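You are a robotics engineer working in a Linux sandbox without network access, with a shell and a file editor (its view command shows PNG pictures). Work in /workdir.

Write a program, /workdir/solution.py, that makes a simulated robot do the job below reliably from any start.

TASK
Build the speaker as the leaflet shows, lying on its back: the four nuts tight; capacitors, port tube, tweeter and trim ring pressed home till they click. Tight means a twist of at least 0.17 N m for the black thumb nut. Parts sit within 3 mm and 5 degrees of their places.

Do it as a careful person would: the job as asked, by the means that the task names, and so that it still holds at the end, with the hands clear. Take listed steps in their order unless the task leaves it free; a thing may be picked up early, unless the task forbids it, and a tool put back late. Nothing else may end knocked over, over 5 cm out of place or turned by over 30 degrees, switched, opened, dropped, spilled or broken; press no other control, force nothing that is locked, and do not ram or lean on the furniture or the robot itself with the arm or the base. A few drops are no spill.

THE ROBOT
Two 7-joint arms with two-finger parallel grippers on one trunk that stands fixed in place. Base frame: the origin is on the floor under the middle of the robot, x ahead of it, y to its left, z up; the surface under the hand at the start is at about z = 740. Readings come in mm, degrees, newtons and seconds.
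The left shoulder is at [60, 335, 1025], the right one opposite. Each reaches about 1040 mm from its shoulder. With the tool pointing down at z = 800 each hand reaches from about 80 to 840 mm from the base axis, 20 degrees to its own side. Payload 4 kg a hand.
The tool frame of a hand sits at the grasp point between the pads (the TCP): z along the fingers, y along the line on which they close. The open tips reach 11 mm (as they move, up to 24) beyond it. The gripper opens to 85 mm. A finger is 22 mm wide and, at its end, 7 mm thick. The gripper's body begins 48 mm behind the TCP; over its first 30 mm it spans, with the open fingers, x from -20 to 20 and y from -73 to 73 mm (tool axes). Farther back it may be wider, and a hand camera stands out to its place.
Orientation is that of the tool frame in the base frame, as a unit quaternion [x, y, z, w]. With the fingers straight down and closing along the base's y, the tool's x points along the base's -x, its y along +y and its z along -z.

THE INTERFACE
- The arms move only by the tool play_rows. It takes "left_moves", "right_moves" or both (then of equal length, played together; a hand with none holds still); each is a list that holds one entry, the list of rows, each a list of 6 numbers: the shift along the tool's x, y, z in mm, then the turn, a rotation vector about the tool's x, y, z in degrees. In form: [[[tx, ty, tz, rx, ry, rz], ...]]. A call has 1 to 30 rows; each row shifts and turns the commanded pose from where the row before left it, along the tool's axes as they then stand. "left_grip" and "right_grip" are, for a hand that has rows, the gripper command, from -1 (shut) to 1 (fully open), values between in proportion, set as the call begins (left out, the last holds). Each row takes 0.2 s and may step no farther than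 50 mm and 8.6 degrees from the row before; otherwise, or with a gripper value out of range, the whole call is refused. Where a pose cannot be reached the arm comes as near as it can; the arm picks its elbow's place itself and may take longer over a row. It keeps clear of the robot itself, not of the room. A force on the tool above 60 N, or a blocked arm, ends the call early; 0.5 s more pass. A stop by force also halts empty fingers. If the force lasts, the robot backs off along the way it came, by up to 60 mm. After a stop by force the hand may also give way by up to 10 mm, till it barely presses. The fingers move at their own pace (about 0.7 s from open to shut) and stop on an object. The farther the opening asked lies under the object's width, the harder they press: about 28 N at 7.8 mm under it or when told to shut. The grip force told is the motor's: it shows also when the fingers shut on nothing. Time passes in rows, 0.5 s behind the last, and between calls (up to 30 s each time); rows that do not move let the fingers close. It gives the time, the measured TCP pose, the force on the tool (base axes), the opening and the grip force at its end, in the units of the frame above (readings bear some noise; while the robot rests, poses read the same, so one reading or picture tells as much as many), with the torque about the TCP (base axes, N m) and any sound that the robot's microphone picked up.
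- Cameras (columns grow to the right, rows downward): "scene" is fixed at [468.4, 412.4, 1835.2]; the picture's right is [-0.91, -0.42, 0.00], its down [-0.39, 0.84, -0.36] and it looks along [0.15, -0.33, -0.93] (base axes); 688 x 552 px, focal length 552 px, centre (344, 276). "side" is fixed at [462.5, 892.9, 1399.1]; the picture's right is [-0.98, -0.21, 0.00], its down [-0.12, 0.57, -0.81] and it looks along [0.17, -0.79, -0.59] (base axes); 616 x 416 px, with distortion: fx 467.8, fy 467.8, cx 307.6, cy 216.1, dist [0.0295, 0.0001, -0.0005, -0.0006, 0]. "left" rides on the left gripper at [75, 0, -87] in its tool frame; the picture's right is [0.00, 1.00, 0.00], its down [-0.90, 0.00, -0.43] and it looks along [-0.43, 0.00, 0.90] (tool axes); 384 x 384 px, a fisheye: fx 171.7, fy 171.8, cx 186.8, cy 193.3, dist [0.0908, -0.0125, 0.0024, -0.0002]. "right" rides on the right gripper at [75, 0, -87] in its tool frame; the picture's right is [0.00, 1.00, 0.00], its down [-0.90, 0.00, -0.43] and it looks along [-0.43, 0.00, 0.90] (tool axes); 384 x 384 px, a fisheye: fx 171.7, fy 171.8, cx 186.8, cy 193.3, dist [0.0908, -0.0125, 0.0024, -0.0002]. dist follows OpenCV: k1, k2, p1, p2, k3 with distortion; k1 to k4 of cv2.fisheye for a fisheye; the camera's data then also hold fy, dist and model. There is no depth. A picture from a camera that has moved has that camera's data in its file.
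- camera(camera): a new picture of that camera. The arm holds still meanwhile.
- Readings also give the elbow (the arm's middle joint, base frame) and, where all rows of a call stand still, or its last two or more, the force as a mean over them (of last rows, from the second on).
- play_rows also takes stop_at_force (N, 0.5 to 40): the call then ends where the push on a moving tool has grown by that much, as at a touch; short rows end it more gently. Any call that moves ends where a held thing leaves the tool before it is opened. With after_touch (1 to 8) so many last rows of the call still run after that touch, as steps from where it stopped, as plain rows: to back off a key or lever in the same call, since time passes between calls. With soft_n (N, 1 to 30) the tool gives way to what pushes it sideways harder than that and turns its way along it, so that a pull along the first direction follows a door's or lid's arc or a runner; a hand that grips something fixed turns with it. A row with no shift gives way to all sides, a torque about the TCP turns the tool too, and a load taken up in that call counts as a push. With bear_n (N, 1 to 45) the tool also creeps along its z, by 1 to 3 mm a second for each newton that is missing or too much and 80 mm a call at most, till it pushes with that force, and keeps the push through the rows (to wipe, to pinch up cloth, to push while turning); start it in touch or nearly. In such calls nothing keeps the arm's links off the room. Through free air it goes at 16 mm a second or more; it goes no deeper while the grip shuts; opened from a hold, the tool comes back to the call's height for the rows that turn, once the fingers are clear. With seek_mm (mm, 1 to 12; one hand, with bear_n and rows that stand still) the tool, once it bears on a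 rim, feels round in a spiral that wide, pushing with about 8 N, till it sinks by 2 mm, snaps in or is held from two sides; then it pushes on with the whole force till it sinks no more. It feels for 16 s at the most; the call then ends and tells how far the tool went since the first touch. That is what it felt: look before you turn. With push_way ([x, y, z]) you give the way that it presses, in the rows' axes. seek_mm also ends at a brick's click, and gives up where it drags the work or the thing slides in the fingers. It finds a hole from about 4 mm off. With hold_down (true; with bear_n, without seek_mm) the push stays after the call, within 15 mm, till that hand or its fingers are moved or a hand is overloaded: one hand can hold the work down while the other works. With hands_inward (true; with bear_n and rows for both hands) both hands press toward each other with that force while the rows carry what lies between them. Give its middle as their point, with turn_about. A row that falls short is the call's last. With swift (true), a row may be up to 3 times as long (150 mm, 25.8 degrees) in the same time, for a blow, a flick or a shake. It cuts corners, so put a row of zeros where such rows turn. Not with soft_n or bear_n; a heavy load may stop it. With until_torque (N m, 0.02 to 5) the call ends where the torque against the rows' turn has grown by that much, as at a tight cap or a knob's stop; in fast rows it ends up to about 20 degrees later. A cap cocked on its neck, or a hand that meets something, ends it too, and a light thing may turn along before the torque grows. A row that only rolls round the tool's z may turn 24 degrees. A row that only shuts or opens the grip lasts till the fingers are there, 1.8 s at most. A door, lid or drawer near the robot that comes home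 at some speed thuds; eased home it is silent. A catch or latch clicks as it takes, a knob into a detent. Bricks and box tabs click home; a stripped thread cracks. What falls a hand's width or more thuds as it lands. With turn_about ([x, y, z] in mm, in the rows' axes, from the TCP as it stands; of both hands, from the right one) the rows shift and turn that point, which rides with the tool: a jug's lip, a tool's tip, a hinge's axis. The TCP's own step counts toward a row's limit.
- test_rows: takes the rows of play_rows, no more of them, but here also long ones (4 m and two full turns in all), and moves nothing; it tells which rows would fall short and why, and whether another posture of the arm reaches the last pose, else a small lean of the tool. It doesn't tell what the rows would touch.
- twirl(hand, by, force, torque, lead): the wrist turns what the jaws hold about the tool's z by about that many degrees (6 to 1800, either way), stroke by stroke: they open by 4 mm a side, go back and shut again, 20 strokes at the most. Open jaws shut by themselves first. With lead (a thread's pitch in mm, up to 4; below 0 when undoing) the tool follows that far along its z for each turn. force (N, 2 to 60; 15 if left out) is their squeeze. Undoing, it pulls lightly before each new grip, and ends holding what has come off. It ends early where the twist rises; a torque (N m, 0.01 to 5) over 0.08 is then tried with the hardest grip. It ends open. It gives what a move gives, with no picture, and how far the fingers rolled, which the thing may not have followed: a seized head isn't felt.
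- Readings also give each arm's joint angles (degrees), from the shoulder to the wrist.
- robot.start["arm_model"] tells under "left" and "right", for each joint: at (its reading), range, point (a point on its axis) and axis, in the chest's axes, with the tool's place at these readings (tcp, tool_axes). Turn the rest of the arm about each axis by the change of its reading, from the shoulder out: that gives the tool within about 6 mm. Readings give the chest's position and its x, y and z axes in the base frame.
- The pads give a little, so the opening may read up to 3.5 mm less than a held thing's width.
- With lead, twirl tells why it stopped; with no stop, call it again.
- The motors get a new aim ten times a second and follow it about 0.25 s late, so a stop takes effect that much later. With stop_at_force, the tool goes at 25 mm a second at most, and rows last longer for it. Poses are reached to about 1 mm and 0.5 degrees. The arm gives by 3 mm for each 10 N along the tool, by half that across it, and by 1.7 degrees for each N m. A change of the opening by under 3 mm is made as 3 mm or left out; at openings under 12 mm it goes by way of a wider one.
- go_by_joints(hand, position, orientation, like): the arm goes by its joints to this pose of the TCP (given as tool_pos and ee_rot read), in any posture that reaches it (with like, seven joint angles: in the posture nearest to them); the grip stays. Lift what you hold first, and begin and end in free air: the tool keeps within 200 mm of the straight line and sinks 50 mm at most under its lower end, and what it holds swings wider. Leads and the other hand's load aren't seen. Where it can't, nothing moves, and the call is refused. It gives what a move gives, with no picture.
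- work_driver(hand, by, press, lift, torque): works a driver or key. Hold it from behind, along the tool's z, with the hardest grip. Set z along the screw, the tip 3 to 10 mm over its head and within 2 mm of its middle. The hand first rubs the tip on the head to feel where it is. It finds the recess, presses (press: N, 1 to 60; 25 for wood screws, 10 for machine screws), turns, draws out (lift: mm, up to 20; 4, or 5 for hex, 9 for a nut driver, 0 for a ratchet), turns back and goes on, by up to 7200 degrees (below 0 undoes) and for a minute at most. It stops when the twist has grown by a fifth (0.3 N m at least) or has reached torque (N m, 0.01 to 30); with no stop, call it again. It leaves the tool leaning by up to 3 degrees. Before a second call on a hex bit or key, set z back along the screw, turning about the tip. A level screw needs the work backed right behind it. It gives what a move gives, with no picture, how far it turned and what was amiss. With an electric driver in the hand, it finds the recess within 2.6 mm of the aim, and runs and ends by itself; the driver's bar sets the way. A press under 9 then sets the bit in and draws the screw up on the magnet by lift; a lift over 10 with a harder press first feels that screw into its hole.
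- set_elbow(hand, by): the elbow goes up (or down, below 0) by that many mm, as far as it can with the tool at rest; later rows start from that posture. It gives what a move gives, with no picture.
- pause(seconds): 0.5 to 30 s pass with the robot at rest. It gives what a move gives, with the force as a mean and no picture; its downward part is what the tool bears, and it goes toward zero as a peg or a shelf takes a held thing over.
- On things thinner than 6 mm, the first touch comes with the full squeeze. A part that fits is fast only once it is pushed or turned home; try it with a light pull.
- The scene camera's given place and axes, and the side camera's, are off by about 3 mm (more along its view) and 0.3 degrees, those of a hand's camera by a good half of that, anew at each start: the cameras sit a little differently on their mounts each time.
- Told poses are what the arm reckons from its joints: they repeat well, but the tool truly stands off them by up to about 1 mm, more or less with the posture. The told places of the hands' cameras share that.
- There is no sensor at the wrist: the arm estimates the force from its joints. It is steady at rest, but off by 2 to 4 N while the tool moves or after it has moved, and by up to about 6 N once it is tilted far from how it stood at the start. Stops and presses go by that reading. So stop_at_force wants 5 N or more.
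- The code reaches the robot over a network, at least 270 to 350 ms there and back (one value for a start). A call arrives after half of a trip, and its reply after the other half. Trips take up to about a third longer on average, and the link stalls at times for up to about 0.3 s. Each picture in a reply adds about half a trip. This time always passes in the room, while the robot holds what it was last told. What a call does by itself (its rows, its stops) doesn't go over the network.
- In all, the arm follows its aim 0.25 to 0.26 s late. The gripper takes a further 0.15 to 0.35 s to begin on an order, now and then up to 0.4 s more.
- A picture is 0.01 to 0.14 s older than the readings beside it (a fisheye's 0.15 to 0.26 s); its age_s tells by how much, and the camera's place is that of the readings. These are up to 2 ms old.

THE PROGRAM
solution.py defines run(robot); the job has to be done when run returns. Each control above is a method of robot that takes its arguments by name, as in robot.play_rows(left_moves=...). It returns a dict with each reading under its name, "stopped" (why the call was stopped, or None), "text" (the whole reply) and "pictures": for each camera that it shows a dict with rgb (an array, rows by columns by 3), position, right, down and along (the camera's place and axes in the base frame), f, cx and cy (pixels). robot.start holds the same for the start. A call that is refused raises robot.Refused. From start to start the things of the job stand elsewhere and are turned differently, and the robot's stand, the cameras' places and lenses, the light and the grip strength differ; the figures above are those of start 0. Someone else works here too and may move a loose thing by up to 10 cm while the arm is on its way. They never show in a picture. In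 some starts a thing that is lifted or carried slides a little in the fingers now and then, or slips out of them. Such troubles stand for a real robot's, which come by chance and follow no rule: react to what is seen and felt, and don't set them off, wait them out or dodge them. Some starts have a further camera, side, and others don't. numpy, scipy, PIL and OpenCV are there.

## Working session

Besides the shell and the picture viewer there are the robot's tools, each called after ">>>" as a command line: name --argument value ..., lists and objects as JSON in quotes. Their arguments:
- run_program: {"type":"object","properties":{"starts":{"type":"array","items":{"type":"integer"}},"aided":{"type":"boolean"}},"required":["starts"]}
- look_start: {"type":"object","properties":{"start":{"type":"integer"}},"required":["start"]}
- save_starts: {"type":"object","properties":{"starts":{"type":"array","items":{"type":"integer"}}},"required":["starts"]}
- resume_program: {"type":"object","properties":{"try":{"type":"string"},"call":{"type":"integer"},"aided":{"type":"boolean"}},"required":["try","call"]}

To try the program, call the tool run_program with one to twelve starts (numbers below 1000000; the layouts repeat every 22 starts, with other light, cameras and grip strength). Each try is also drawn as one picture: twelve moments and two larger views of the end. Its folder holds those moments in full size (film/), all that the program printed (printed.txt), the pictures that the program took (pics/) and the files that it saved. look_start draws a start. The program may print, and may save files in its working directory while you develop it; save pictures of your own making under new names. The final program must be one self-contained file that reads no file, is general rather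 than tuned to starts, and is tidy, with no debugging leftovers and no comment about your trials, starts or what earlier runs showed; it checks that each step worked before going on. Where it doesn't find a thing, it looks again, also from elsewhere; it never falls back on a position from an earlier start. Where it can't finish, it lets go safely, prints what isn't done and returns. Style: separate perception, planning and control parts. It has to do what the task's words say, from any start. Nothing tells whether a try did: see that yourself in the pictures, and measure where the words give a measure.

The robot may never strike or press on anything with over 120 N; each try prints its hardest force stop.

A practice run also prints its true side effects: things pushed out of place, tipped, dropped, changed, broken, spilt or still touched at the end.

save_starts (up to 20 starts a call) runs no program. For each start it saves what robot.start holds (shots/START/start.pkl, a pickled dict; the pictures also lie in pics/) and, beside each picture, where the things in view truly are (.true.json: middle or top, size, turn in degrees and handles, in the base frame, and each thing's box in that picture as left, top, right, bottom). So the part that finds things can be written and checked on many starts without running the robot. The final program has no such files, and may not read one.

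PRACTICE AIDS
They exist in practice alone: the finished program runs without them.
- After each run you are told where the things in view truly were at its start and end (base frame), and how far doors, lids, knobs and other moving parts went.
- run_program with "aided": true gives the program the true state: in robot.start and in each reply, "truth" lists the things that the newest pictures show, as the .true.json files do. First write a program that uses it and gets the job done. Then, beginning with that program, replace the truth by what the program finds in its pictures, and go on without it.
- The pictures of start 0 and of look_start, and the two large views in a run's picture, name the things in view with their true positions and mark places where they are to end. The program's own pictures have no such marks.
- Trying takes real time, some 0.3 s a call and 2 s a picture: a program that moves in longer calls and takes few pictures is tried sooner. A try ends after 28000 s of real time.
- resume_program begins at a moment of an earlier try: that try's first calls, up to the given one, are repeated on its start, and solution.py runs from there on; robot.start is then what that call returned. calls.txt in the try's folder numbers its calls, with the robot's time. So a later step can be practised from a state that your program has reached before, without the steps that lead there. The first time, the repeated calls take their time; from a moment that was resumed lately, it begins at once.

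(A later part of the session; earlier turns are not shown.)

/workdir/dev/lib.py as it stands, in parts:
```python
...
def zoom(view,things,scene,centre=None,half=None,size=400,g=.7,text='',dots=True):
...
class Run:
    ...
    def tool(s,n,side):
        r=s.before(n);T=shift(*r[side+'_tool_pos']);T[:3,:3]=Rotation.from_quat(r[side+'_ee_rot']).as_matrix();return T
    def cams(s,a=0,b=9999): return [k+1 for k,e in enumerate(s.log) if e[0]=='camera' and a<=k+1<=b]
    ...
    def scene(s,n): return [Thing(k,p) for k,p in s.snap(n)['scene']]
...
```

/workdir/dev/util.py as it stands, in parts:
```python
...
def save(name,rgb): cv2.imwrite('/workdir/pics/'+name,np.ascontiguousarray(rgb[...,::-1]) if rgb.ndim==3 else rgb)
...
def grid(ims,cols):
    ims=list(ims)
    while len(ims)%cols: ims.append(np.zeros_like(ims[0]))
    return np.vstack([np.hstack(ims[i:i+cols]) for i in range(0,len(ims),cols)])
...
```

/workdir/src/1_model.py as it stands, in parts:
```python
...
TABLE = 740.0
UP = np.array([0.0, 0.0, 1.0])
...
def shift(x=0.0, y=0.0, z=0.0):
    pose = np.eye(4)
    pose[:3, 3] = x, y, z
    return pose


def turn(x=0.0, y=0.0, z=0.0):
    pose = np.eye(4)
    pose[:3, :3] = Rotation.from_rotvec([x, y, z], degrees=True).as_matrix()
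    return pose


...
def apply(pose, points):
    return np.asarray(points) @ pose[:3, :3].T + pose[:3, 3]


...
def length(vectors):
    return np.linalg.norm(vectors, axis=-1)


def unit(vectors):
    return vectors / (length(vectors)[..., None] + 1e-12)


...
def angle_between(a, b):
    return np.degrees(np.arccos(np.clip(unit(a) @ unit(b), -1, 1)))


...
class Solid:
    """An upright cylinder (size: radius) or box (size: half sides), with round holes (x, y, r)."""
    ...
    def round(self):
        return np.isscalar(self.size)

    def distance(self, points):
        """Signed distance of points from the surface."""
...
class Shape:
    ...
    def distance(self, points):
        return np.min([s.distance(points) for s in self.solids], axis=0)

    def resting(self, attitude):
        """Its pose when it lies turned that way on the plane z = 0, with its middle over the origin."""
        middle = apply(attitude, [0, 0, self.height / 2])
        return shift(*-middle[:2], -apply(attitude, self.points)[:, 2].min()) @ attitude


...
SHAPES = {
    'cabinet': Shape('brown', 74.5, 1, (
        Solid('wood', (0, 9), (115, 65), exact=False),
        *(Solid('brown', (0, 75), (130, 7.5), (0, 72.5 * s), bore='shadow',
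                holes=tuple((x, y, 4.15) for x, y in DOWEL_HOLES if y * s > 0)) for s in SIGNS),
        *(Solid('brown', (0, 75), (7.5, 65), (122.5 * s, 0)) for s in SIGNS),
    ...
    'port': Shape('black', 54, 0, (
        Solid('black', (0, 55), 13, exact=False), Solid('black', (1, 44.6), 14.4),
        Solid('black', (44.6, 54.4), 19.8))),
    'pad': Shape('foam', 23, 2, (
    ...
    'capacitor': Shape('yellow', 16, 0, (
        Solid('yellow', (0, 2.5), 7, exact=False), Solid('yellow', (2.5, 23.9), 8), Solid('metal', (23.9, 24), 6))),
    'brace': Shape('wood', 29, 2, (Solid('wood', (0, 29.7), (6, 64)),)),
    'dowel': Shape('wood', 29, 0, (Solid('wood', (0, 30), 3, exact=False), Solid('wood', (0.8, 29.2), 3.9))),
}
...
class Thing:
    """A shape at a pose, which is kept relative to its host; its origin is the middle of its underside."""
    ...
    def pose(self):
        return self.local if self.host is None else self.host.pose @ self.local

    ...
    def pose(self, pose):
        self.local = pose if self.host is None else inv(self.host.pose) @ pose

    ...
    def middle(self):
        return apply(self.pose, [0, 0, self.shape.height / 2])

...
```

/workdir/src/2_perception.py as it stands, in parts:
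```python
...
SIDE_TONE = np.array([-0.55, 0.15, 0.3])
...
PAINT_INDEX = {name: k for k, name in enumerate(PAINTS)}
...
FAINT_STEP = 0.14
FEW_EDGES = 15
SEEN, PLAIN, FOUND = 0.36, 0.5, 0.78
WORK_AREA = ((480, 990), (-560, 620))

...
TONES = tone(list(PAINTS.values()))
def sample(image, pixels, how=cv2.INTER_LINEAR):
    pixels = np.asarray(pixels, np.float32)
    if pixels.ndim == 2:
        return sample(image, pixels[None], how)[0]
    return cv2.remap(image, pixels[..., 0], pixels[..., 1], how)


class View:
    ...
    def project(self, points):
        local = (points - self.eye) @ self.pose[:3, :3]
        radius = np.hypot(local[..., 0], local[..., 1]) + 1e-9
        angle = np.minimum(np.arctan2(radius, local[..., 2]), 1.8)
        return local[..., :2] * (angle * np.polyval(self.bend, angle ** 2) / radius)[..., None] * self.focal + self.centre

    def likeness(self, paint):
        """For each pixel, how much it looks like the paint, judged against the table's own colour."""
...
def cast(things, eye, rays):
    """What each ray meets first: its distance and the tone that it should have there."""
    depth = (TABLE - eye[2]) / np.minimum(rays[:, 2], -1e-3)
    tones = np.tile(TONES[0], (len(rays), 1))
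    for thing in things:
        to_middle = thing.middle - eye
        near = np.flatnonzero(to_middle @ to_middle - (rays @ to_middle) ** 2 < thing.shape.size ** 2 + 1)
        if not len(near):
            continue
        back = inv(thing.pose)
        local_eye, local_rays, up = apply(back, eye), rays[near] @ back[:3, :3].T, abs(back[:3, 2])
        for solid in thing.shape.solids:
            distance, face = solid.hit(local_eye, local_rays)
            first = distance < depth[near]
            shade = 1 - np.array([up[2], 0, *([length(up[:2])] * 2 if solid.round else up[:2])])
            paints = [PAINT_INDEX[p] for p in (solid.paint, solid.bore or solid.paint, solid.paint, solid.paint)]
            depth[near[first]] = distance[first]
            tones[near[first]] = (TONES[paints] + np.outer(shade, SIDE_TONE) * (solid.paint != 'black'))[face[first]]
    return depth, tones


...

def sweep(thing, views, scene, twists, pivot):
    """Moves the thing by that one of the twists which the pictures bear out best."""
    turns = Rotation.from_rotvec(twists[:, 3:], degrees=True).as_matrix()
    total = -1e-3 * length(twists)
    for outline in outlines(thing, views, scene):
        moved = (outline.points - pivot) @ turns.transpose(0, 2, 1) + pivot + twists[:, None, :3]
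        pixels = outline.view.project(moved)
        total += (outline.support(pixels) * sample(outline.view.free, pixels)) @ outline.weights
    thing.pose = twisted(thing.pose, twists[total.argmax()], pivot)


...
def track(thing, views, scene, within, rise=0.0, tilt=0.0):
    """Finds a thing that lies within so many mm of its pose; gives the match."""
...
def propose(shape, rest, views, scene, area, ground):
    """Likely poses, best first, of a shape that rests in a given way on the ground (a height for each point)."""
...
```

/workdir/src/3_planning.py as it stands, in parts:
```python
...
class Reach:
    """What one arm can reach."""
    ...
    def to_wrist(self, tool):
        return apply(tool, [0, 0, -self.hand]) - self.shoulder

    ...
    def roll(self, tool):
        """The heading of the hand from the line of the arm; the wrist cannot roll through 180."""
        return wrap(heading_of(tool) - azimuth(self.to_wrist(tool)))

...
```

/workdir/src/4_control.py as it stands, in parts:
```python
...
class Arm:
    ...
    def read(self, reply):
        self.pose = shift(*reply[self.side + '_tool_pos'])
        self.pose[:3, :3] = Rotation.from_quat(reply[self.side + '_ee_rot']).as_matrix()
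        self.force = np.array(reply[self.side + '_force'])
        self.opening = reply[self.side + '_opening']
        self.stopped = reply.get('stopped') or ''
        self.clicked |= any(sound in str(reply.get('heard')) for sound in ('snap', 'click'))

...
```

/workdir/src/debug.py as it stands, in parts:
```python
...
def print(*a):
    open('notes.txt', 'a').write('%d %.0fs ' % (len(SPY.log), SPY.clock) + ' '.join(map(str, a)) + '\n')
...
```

View /workdir/pics/a.png

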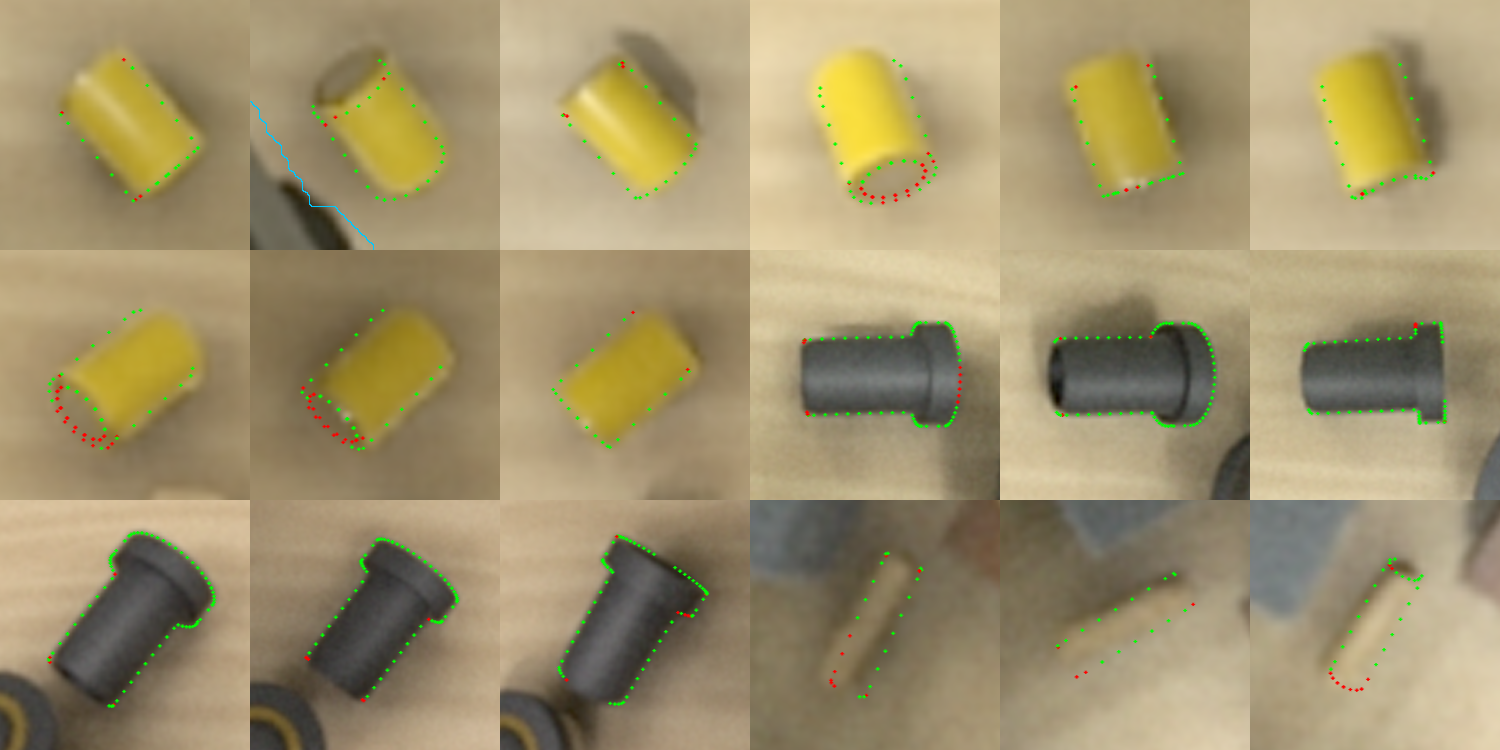

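```bash
cd /workdir; python3 - <<'E'
p='src/1_model.py'; s=open(p).read()
s=s.replace("""Solid('yellow', (0, 2.5), 7, exact=False), Solid('yellow', (2.5, 23.9), 8), Solid('metal', (23.9, 24), 6))),""",
"""Solid('yellow', (0, 2.5), 6.5), Solid('yellow', (2.5, 23.9), 8), Solid('metal', (23.9, 24), 6))),""")
s=s.replace("(Solid('wood', (0, 30), 3, exact=False), Solid","(Solid('wood', (0, 30), 3), Solid")
s=s.replace("""Solid('black', (0, 55), 13, exact=False), Solid('black', (1, 44.6), 14.4),
        Solid('black', (44.6, 54.4), 19.8))),""","""Solid('black', (0, 1), 13), Solid('black', (1, 44.6), 14.4), Solid('black', (44.6, 54.4), 19.8))),""")
open(p,'w').write(s)
p='src/2_perception.py'; s=open(p).read()
old=s[s.index("            shade = 1 - np.array([up[2]"):s.index("    return depth, tones")]
new="""            distance, face = distance[first], face[first]
            lit = abs(up[[2, 0, 0, 1]][face]) * (face != 1)
            if solid.round:
                outward = unit((local_eye + distance[:, None] * local_rays[first])[:, :2] - solid.at)
                lit = np.where(face == 2, np.maximum(outward @ up[:2], 0), lit)
            paints = np.where(face == 1, PAINT_INDEX[solid.bore or solid.paint], PAINT_INDEX[solid.paint])
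            depth[near[first]] = distance
            tones[near[first]] = TONES[paints] + np.outer(1 - lit, SIDE_TONE) * (solid.paint != 'black')
"""
s=s.replace(old,new).replace("rays[near] @ back[:3, :3].T, abs(back[:3, 2])","rays[near] @ back[:3, :3].T, back[:3, 2]")
s=s.replace('''def sweep(thing''','''def likeness_gain(thing, views, scene):
    """How well the thing accounts for what the pictures show beyond the rest of the scene: a correlation."""
    scores = []
    for view in views:
        sight = thing.middle - view.eye
        pixel = max(length(sight) / view.focal[0], thing.shape.size / 35)
        steps = np.arange(-1, 1, 1 / (thing.shape.size / pixel + 6)) * (thing.shape.size + 6 * pixel)
        across = unit(np.cross(sight, view.pose[:3, 0]))
        points = thing.middle + steps[:, None, None] * across + steps[:, None] * unit(np.cross(sight, across))
        rays, pixels = unit(points - view.eye).reshape(-1, 3), view.project(points)
        (far, bare), (near, full) = cast(scene, view.eye, rays), cast(scene + [thing], view.eye, rays)
        full[:, 0] -= CONTACT_SHADOW * (near == far) * np.exp(-thing.distance(view.eye + far[:, None] * rays) / 3)
        bare, full = (cv2.GaussianBlur(tones.reshape(points.shape), (0, 0), 1) for tones in (bare, full))
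        own = (near < far).reshape(points.shape[:2]).astype(np.uint8)
        patch = (cv2.dilate(own, np.ones((11, 11))) > 0) & (sample(view.free, pixels) > 0.9)
        if own[patch].sum() > 30:
            a, b = (d[patch] - d[patch].mean(0) for d in (full - bare, sample(view.tones, pixels) - bare))
            scores.append((unit(a.ravel()) @ unit(b.ravel()), own[patch].sum()))
    scores = np.reshape(scores, (-1, 2))
    return scores[:, 0] @ scores[:, 1] / (scores[:, 1].sum() + 30)


def sweep(thing''')
s=s.replace("FEW_EDGES = 15\n","FEW_EDGES = 15\nCONTACT_SHADOW = 0.3\n")
open(p,'w').write(s)
E
cd dev; export OMP_NUM_THREADS=1; sed -i "s/print(n,kind,'%.1fs'.*/F=sorted(((m,likeness_gain(t,V,s),t) for m,t in F),key=lambda f:-f[0]-f[1]); print(n,kind,' | '.join('%.2f %.2f %d,%d,%d t%d %s'%(m,q,*t.middle,t.tilt,tag(t)) for m,q,t in F[:4]))/; s/F\[0\]\[1\]/F[0][2]/; s/s,2,g/s,3,g/" t11.py; python3 t11.py 014_start5 > /tmp/a & python3 t11.py 014_start6 014_start11 | grep -v -E "ring|woofer|board"; wait; cat /tmp/a | grep -v -E "ring|woofer|board"
```

```text
45 dowel 0.62 0.24 666,-332,779 t0 FALSE | 0.79 -0.01 599,-396,773 t89 FALSE | 0.59 -0.04 643,-402,784 t0 FALSE | 0.69 -0.17 632,-407,773 t89 FALSE
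60 dowel 1.06 0.31 502,-289,743 t89 T90/744 | 1.02 0.01 618,-398,755 t0 FALSE | 0.72 0.00 601,-394,773 t89 FALSE | 0.53 0.16 651,-342,755 t0 FALSE
75 dowel 1.02 0.46 552,-211,769 t0 T0/769 | 0.68 0.06 740,-89,743 t89 FALSE | 0.74 -0.11 712,-105,743 t89 FALSE | 0.63 -0.01 722,-128,743 t89 FALSE
91 dowel 0.92 0.47 554,-332,757 t89 T91/758 | 0.81 0.21 663,-329,755 t0 FALSE | 0.91 -0.15 500,-288,751 t89 T90/744 | 0.62 0.12 559,-335,769 t0 T91/758
107 capacitor 0.72 0.28 666,-208,767 t89 FALSE | 0.43 0.31 771,-330,772 t89 T0/752 | 0.43 0.29 765,-337,776 t179 T0/752 | 0.39 0.31 670,-208,770 t0 FALSE
122 capacitor 1.34 0.83 695,-278,748 t89 T90/748 | 0.89 0.59 695,-276,752 t179 T90/748 | 0.83 0.57 611,-308,752 t0 T180/752 | 0.75 0.33 695,-276,752 t0 T90/748
137 coil 1.40 0.83 648,-256,748 t0 T0/748 | 0.61 0.27 618,-169,756 t89 FALSE | 0.39 0.35 476,-228,748 t0 FALSE | 0.58 0.10 569,-244,756 t89 FALSE
153 nut 1.40 0.86 524,414,747 t0 T180/747 | 1.35 0.87 524,414,747 t179 T180/747 | 0.91 0.77 521,414,752 t89 T180/747 | 0.63 0.56 633,261,778 t89 FALSE
173 nut 1.07 0.82 526,290,747 t0 T40/750 | 0.85 0.77 526,293,752 t89 T40/750 | 1.11 0.18 526,268,747 t0 FALSE | 0.58 0.64 642,247,760 t179 FALSE
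189 nut 1.31 0.77 529,260,747 t0 FALSE | 1.16 0.73 529,259,747 t179 FALSE | 0.79 0.62 529,255,752 t89 FALSE | 0.98 0.22 525,286,747 t0 T0/747
205 brace 1.13 0.51 651,-370,746 t89 T90/746 | 0.64 0.19 654,-375,754 t0 T90/746 | 0.65 0.06 731,-244,746 t89 FALSE | 0.62 0.08 774,-363,754 t0 FALSE
220 pad 1.15 0.67 591,-260,752 t0 T0/752 | 0.71 0.45 585,-259,756 t89 T0/752 | 0.48 0.23 601,-161,777 t0 T0/752 | 0.56 0.12 583,-169,781 t89 FALSE
235 pad 1.14 0.71 601,-135,752 t0 T0/752 | 0.87 0.59 600,-135,756 t89 T0/752 | 0.49 0.36 607,-159,777 t89 FALSE | 0.42 0.27 604,-113,777 t89 FALSE
251 port 1.25 0.78 842,326,757 t83  | 0.63 0.45 640,303,781 t179  | 0.47 0.32 839,333,767 t179  | 0.40 0.34 845,202,803 t83 
266 tweeter 1.42 0.78 777,376,759 t0  | 0.91 0.48 630,394,777 t73  | 0.29 0.34 834,211,805 t0  | 0.39 0.16 637,395,773 t0 
45 dowel 1.05 0.43 531,-278,769 t0 T0/769 | 0.68 0.18 546,-390,773 t89 FALSE | 0.65 0.21 540,-385,755 t0 FALSE | 0.69 0.09 559,-396,773 t89 FALSE
61 dowel 1.07 0.50 536,-227,769 t0 T0/769 | 1.22 0.00 537,-390,755 t0 FALSE | 0.87 -0.16 565,-397,773 t89 FALSE | 0.53 0.13 536,-389,784 t0 FALSE
76 dowel 0.95 0.29 558,-133,743 t89 T90/744 | 0.49 0.13 534,-387,784 t0 FALSE | 0.57 0.05 591,-305,755 t0 FALSE | 0.52 0.09 574,-332,755 t0 FALSE
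91 dowel 0.94 0.44 536,-166,769 t0 T0/769 | 0.89 0.04 559,-136,751 t89 T90/744 | 0.58 0.17 589,-307,755 t0 FALSE | 0.54 -0.01 542,-318,755 t0 FALSE
107 capacitor 1.41 0.83 687,-352,748 t89 T90/748 | 0.97 0.71 685,-356,752 t179 T90/748 | 0.75 0.35 684,-353,752 t0 T90/748 | 0.65 0.22 688,-186,767 t89 FALSE
122 capacitor 1.44 0.86 812,-229,748 t89 T90/748 | 0.97 0.72 815,-228,752 t179 T90/748 | 0.71 0.39 813,-226,752 t0 T90/748 | 0.67 0.36 686,-187,767 t89 FALSE
137 coil 1.49 0.87 662,-270,748 t0 T0/748 | 0.59 0.23 542,-286,770 t89 FALSE | 0.41 0.35 476,-242,748 t0 FALSE | 0.50 0.05 541,-248,770 t89 FALSE
153 nut 1.41 0.88 529,412,747 t179 T180/747 | 1.40 0.84 528,412,747 t0 T180/747 | 0.85 0.74 526,410,752 t89 T180/747 | 0.71 0.67 658,243,760 t179 FALSE
168 nut 1.43 0.83 555,315,747 t0 FALSE | 1.39 0.85 554,315,747 t179 FALSE | 0.86 0.73 552,314,752 t89 FALSE | 0.74 0.72 655,247,760 t0 FALSE
183 nut 1.38 0.81 555,281,747 t0 FALSE | 1.36 0.82 554,281,747 t179 FALSE | 0.91 0.72 551,279,752 t89 FALSE | 0.82 0.75 657,249,760 t0 FALSE
198 nut 1.51 0.88 533,501,747 t0 T0/747 | 1.34 0.87 533,501,747 t179 T0/747 | 0.85 0.76 534,504,752 t89 T0/747 | 0.55 0.57 654,293,760 t179 FALSE
214 brace 1.24 0.54 596,-411,746 t89 T90/746 | 0.73 0.32 600,-404,754 t0 FALSE | 0.63 0.08 743,-309,746 t89 FALSE | 0.57 0.13 604,-412,804 t89 FALSE
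229 pad 0.85 0.72 597,-238,752 t0 T23/766 | 0.45 0.61 474,-340,777 t89 FALSE | 0.45 0.32 600,-263,777 t89 FALSE | 0.53 0.19 595,-176,777 t0 T0/752
244 pad 0.94 0.71 590,-166,752 t0 T20/764 | 0.71 0.59 599,-165,756 t89 T20/764 | 0.52 0.39 599,-190,777 t89 FALSE | 0.52 0.37 602,-238,777 t0 T0/752
260 port 1.34 0.83 918,293,757 t83  | 0.74 0.54 921,302,767 t179  | 0.55 0.50 917,298,767 t0  | 0.47 0.43 920,272,767 t179 
275 tweeter 1.53 0.87 821,429,759 t0  | 0.78 0.44 645,410,777 t73  | 0.44 0.06 732,339,789 t73  | 0.32 0.18 657,322,785 t0 
45 dowel 1.05 0.32 545,-237,768 t0 T0/769 | 0.59 0.29 551,-382,755 t0 FALSE | 0.58 0.29 552,-382,755 t0 FALSE | 0.75 -0.02 579,-386,773 t89 FALSE
61 dowel 0.87 -0.03 548,-388,773 t89 FALSE | 0.86 -0.08 573,-386,773 t89 FALSE | 0.84 -0.15 599,-384,773 t89 FALSE | 0.60 0.07 617,-358,778 t0 FALSE
76 dowel 1.08 0.56 546,-151,755 t0 T0/755 | 1.01 0.00 521,-239,743 t89 FALSE | 0.77 0.10 519,-261,743 t89 FALSE | 0.61 0.00 589,-308,755 t0 FALSE
91 dowel 0.93 0.32 568,-131,743 t89 T90/744 | 0.82 0.01 517,-240,743 t89 FALSE | 0.57 0.16 527,-261,768 t0 FALSE | 0.75 -0.08 515,-258,743 t89 FALSE
107 capacitor 1.40 0.88 664,-380,748 t89 T90/748 | 1.05 0.74 665,-383,752 t179 T90/748 | 0.73 0.39 664,-383,752 t0 T90/748 | 0.59 0.11 689,-201,766 t89 FALSE
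122 capacitor 1.08 0.75 802,-275,752 t0 T0/752 | 1.00 0.25 693,-206,767 t89 FALSE | 0.83 0.35 805,-277,752 t179 T0/752 | 0.83 0.30 697,-206,771 t179 FALSE
137 coil 1.27 0.75 680,-220,748 t0 T6/750 | 0.58 0.21 544,-215,769 t89 FALSE | 0.44 0.33 475,-218,748 t0 FALSE | 0.45 0.28 623,-165,756 t89 FALSE
153 nut 1.51 0.89 534,349,747 t0 FALSE | 1.34 0.87 534,349,747 t179 FALSE | 0.84 0.68 530,347,752 t89 FALSE | 0.56 0.53 652,275,766 t89 FALSE
168 nut 0.91 0.76 558,351,752 t89 T90/752 | 0.82 0.74 646,272,761 t0 FALSE | 0.71 0.68 650,268,761 t179 FALSE | 1.06 -0.06 527,446,761 t179 T0/747
183 nut 1.37 0.85 560,439,747 t0 T180/747 | 1.29 0.86 561,439,747 t179 T180/747 | 0.89 0.75 648,272,761 t0 FALSE | 0.77 0.71 649,267,761 t179 FALSE
198 nut 1.44 0.85 551,171,747 t0 FALSE | 1.38 0.86 551,170,747 t179 FALSE | 0.85 0.75 647,275,761 t0 FALSE | 0.83 0.68 547,171,752 t89 FALSE
214 brace 1.24 0.32 570,-371,754 t0 T0/755 | 0.64 0.31 614,-480,746 t89 FALSE | 0.65 0.21 604,-495,754 t0 FALSE | 0.65 0.05 742,-321,746 t89 FALSE
229 pad 1.23 0.85 602,-240,752 t0 T0/752 | 0.74 0.57 596,-240,756 t89 T0/752 | 0.62 0.20 602,-159,777 t0 FALSE | 0.42 0.37 606,-220,777 t89 FALSE
244 pad 1.20 0.77 606,-112,752 t0 T0/752 | 0.79 0.61 603,-112,756 t89 T0/752 | 0.45 0.28 604,-133,777 t89 FALSE | 0.43 0.22 606,-91,777 t89 FALSE
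260 port 1.23 0.85 974,352,757 t83  | 0.69 0.43 975,344,767 t179  | 0.48 0.48 648,327,781 t179  | 0.45 0.34 783,416,796 t83 
275 tweeter 1.44 0.80 780,435,759 t0  | 0.85 0.48 636,419,777 t73  | 0.52 0.40 846,234,809 t73  | 0.48 0.31 795,235,809 t73 
```

```bash
cd /workdir/dev; export OMP_NUM_THREADS=1; cat > a.py <<'E'
from lib import *
r=Run('014_start6'); n=107; V=[r.view(k) for k in r.cams(0,n)[-3:]]
sc=[t for t in r.scene(31) if t.kind not in('dowel',) and not (t.kind=='capacitor' and t.middle[0]<700)]
ims=[]
for att in (0,180):
    print([(round(float(a),2),p[:3,3].round()) for a,p in propose(SHAPES['capacitor'],SHAPES['capacitor'].resting(turn(y=att)),V,sc,((500,800),(-450,-150)),lambda _:TABLE)[:6]])
    t=Thing('capacitor',shift(610,-309,740)@SHAPES['capacitor'].resting(turn(y=att)))
    print(att,track(t,V,sc,3),likeness_gain(t,V,sc),t.middle)
    ims+=[zoom(v,[t],sc,None,30,250) for v in V]
for v in V:
    l=v.likeness('yellow'); v.rgb=np.dstack([l*255]*3); ims.append(zoom(v,[t],sc,None,30,250,1,dots=False))
save('a.png',grid(ims,3))
E
python3 a.py
```

```text
[(1.01, array([ 612., -309.,  740.])), (0.55, array([ 646., -180.,  740.])), (0.55, array([ 689., -182.,  740.])), (0.4, array([ 770., -333.,  740.])), (0.36, array([ 648., -288.,  740.])), (0.34, array([ 671., -206.,  740.]))]
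0 0.5159385236996329 0.4101061685882157 [ 611.82 -308.83  752.  ]
[(1.11, array([ 612., -309.,  764.])), (0.57, array([ 689., -176.,  764.])), (0.47, array([ 646., -172.,  764.])), (0.42, array([ 770., -334.,  764.])), (0.34, array([ 692., -210.,  764.])), (0.32, array([ 642., -206.,  764.]))]
180 0.7253183825097117 0.7352790197975652 [ 610.6  -308.23  752.  ]
```

View /workdir/pics/a.png

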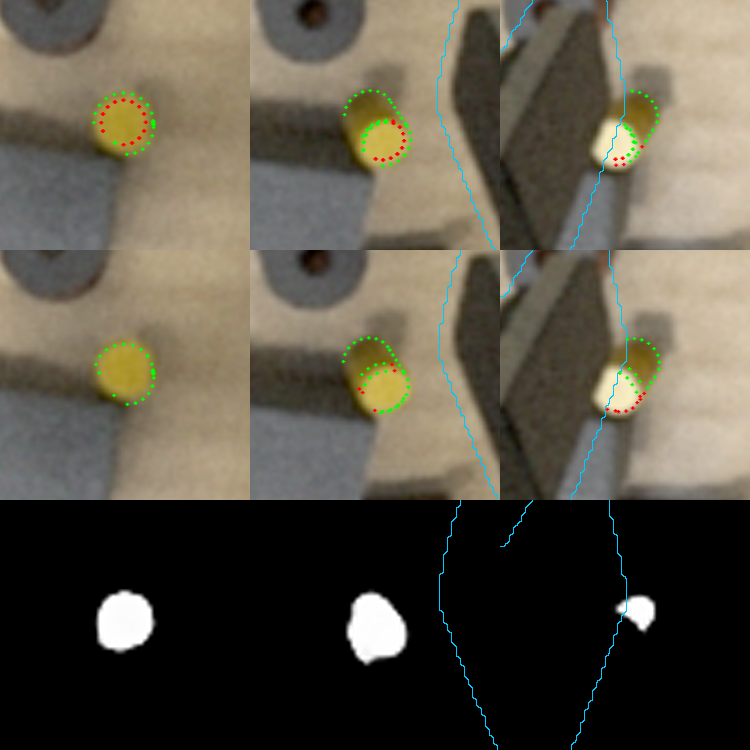

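```bash
cd /workdir/dev; export OMP_NUM_THREADS=1; cat > a.py <<'E'
from lib import *
r=Run('014_start31'); m=r.start['arm_model']
for s in m: print(s,{k:np.round(v,2).tolist() for k,v in m[s].items()})
def wrist(R,tool):
    w=R.to_wrist(tool); d=min(length(w),R.span-1e-6)
    side=unit(np.cross(UP,w)); bend=np.degrees(np.arccos((d*d+R.fore**2-R.upper**2)/(2*d*R.fore)))
    fore=apply(turn(*bend*side),unit(w))
    F=np.c_[np.cross(side,fore),side,fore]
    return Rotation.from_matrix(F.T@tool[:3,:3]).as_euler('ZYZ',degrees=True)
for side in ('left','right'):
    R=Reach(r.start,side); j=np.array(m[side]['point']); R.upper=length(j[3]-j[1]); R.fore=length(j[5]-j[3])
    rows=[]
    for n in range(1,len(r.log)):
        e=r.log[n-1]
        if side+'_moves' in e[1]:
            T=r.tool(n,side); rows.append(np.r_[n,angle_between(T[:3,2],-UP),R.roll(T),wrist(R,T),e[2][side+'_joint angles']])
    print(np.array(rows)[::7].round().astype(int))
print(r.log[243][2]['text'][-700:])
E
python3 a.py
```

```text
Traceback (most recent call last):
  File "/workdir/dev/a.py", line 3, in <module>
    for s in m: print(s,{k:np.round(v,2).tolist() for k,v in m[s].items()})
                           ~~~~~~~~^^^^^
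numpy._core._exceptions._UFuncOutputCastingError: Cannot cast ufunc 'multiply' output from dtype('float64') to dtype('bool') with casting rule 'same_kind'
```

```bash
cd /workdir/dev; export OMP_NUM_THREADS=1; sed -i 's/{k:np.round(v,2).tolist() for k,v in m\[s\].items()}/m[s]/' a.py; python3 a.py
```

```text
left {'at': [-8.48, 20.77, -26.94, 89.69, 9.72, 71.83, 160.06], 'range': [[-175.0, 175.0], [-126.0, 126.0], [-175.0, 175.0], [2.0, 145.0], [-175.0, 175.0], [-117.0, 117.0], [-175.0, 175.0]], 'point': [[60.0, 330.0, -128.4], [59.2, 335.3, 0.0], [132.1, 352.6, 196.7], [204.0, 357.6, 394.4], [388.3, 283.8, 330.6], [482.9, 249.2, 297.6], [482.9, 249.0, 130.2]], 'axis': [[0.0, 0.0, -1.0], [-0.1474, 0.9891, 0.0], [0.3508, 0.0523, 0.935], [0.2876, 0.9442, -0.1607], [0.8931, -0.325, -0.3111], [0.3419, 0.9397, -0.0003], [0.0006, -0.0005, -1.0]], 'slides': [False, False, False, False, False, False, False], 'tcp': [483.0, 248.9, -11.9], 'tool_axes': [[-1.0, 0.0008, -0.0006], [0.0008, 1.0, -0.0005], [0.0006, -0.0005, -1.0]]}
right {'at': [-33.6, 20.43, -73.56, 86.93, 19.56, 87.2, 140.09], 'range': [[-175.0, 175.0], [-126.0, 126.0], [-175.0, 175.0], [2.0, 145.0], [-175.0, 175.0], [-117.0, 117.0], [-175.0, 175.0]], 'point': [[60.0, -330.0, -128.4], [57.0, -334.5, 0.0], [114.7, -380.4, 197.1], [172.1, -416.4, 396.4], [328.0, -278.2, 388.5], [409.0, -210.1, 383.3], [408.9, -209.9, 215.9]], 'axis': [[0.0, 0.0, 1.0], [0.5534, 0.8329, 0.0], [-0.2908, 0.1932, -0.9371], [-0.592, 0.7331, 0.3348], [-0.7662, -0.6408, 0.0485], [-0.6415, 0.7671, 0.0004], [0.0, -0.0006, 1.0]], 'slides': [False, False, False, False, False, False, False], 'tcp': [408.9, -209.8, 73.8], 'tool_axes': [[-1.0, 0.0001, 0.0], [0.0001, 1.0, 0.0006], [0.0, 0.0006, -1.0]]}
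[[   1    0 -102    0   91  -78  -13   52   -2   37    2   91  102]
 [  22    0  -14    0   62 -166    6   22   29   98  -12   63   27]
 [  93   10  -66  -10   67 -110   16   59   -2   59   -8   67   69]
 [ 116    0    5    0   71  175   26   60   17   50  -16   72    3]
 [ 170   10   -2    0   49 -178   48   58    6   64   -8   49    7]
 [ 180   10    1    0   57  179   51   60    8   54   -9   56    4]
 [ 189   10    4    1   63  176   53   60    8   49   -8   62    0]
 [ 198   10   35    6   83  144   32   66   18   25  -11   81  -31]
 [ 220    0   33    0   73  147   32   59   18   48  -16   74  -25]
 [ 229    0   34    0   69  146   34   56   18   56  -16   70  -25]
 [ 238    0   67    0   74  113   26   55   28   54  -24   76  -54]
 [ 252    0   -5    0   37 -175   -3   44    5  100   -5   37   11]
 [ 266    0    1    0   36  179    1   43    2  101   -1   36    1]
 [ 295   10    5    1   65  174   -6   62   12   44  -11   65    0]
 [ 304    9    6    2   56  173   32   50    5   66   -3   56   -4]
 [ 313   18   -3   -1   59 -176   -2   67    7   36   -8   59    7]
 [ 321    0  -12    0   92 -168   33   63   -1   26    1   91   12]
 [ 330   18    8    3   55  170   10   66    7   42   -5   55   -6]
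 [ 351    0    7    0   67  172   22   52    1   61    0   67   -7]]
[[   7    0  102    0   92   78  -21   55  -33   36   26   94   93]
 [  29    0  120    0   86   60   27   63  -22   33   20   85  114]
 [  40    1   36   -1   76  144   28   69   -5   37    6   75   35]
 [  49   10  -38   -6   68 -140   33   57   11   49   -4   67  -34]
 [  59    0    0    0   65 -180    1   59    4   57   -4   64    3]
 [  68    1    9    0   66  171   26   62   -3   53    3   65    8]
 [  77    1   53    1   78  127   26   67  -12   36   11   77   49]
 [ 105    6   92    8   49   83  -10   52  -19   82   12   49   82]
 [ 115    0   14    0   61  166  -10   20    7   98   -3   61   18]
 [ 130   10  -27   -5   63 -150   38   59   11   52   -6   62  -24]
 [ 138   11  -28   -6   59 -150   39   59   11   54   -5   58  -24]
 [ 146   11  -27   -6   70 -151   38   54   11   48   -4   69  -24]
 [ 155   10  -15   -4   38 -162   19   51    8   82   -6   38  -10]
 [ 163   10  -27   -5   59 -151   37   60    8   54   -4   58  -24]
 [ 206   10  -26   -5   52 -151   39   44   12   76   -5   52  -21]
 [ 282    0   86    0   75   94   43   72  -20   36   19   74   80]
 [ 338   26    2    1   43  177    9   65  -10   46   11   43   -2]
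 [ 347   29    2    0   31  177   26   43  -13   78   16   31   -9]]
4, 0.97, -0.83]
left_torque: [0.04, 0.05, -0.07]
left_opening: 34.8
left_grasp_force: 0.1
left_joint angles: [8.2, 56.5, -17.6, 54.0, 16.2, 71.6, 77.2]
left_elbow: [406.9, 284.9, 1259.0]
right_tool_pos: [469.2, -439.5, 959.9]
right_ee_rot: [1.0, 0.001, 0.0, 0.0]
right_force: [1.1, 0.3, 0.2]
right_mean force: [1.07, 0.23, 0.18]
right_torque: [-0.16, -0.01, 0.07]
right_opening: 16.8
right_grasp_force: 0.2
right_joint angles: [-4.3, 20.5, 14.7, 98.4, -5.8, 61.8, 21.0]
right_elbow: [208.1, -346.9, 1417.8]
chest position: [0.0, -0.0, 1024.9]
chest axes: [[1.0, 0.0, 0.0], [0.0, 1.0, 0.0], [0.0, 0.0, 1.0]]
fingers rolled: 310.0
strokes: 5
stopped: the twist at the wrist rose to the torque asked for
```

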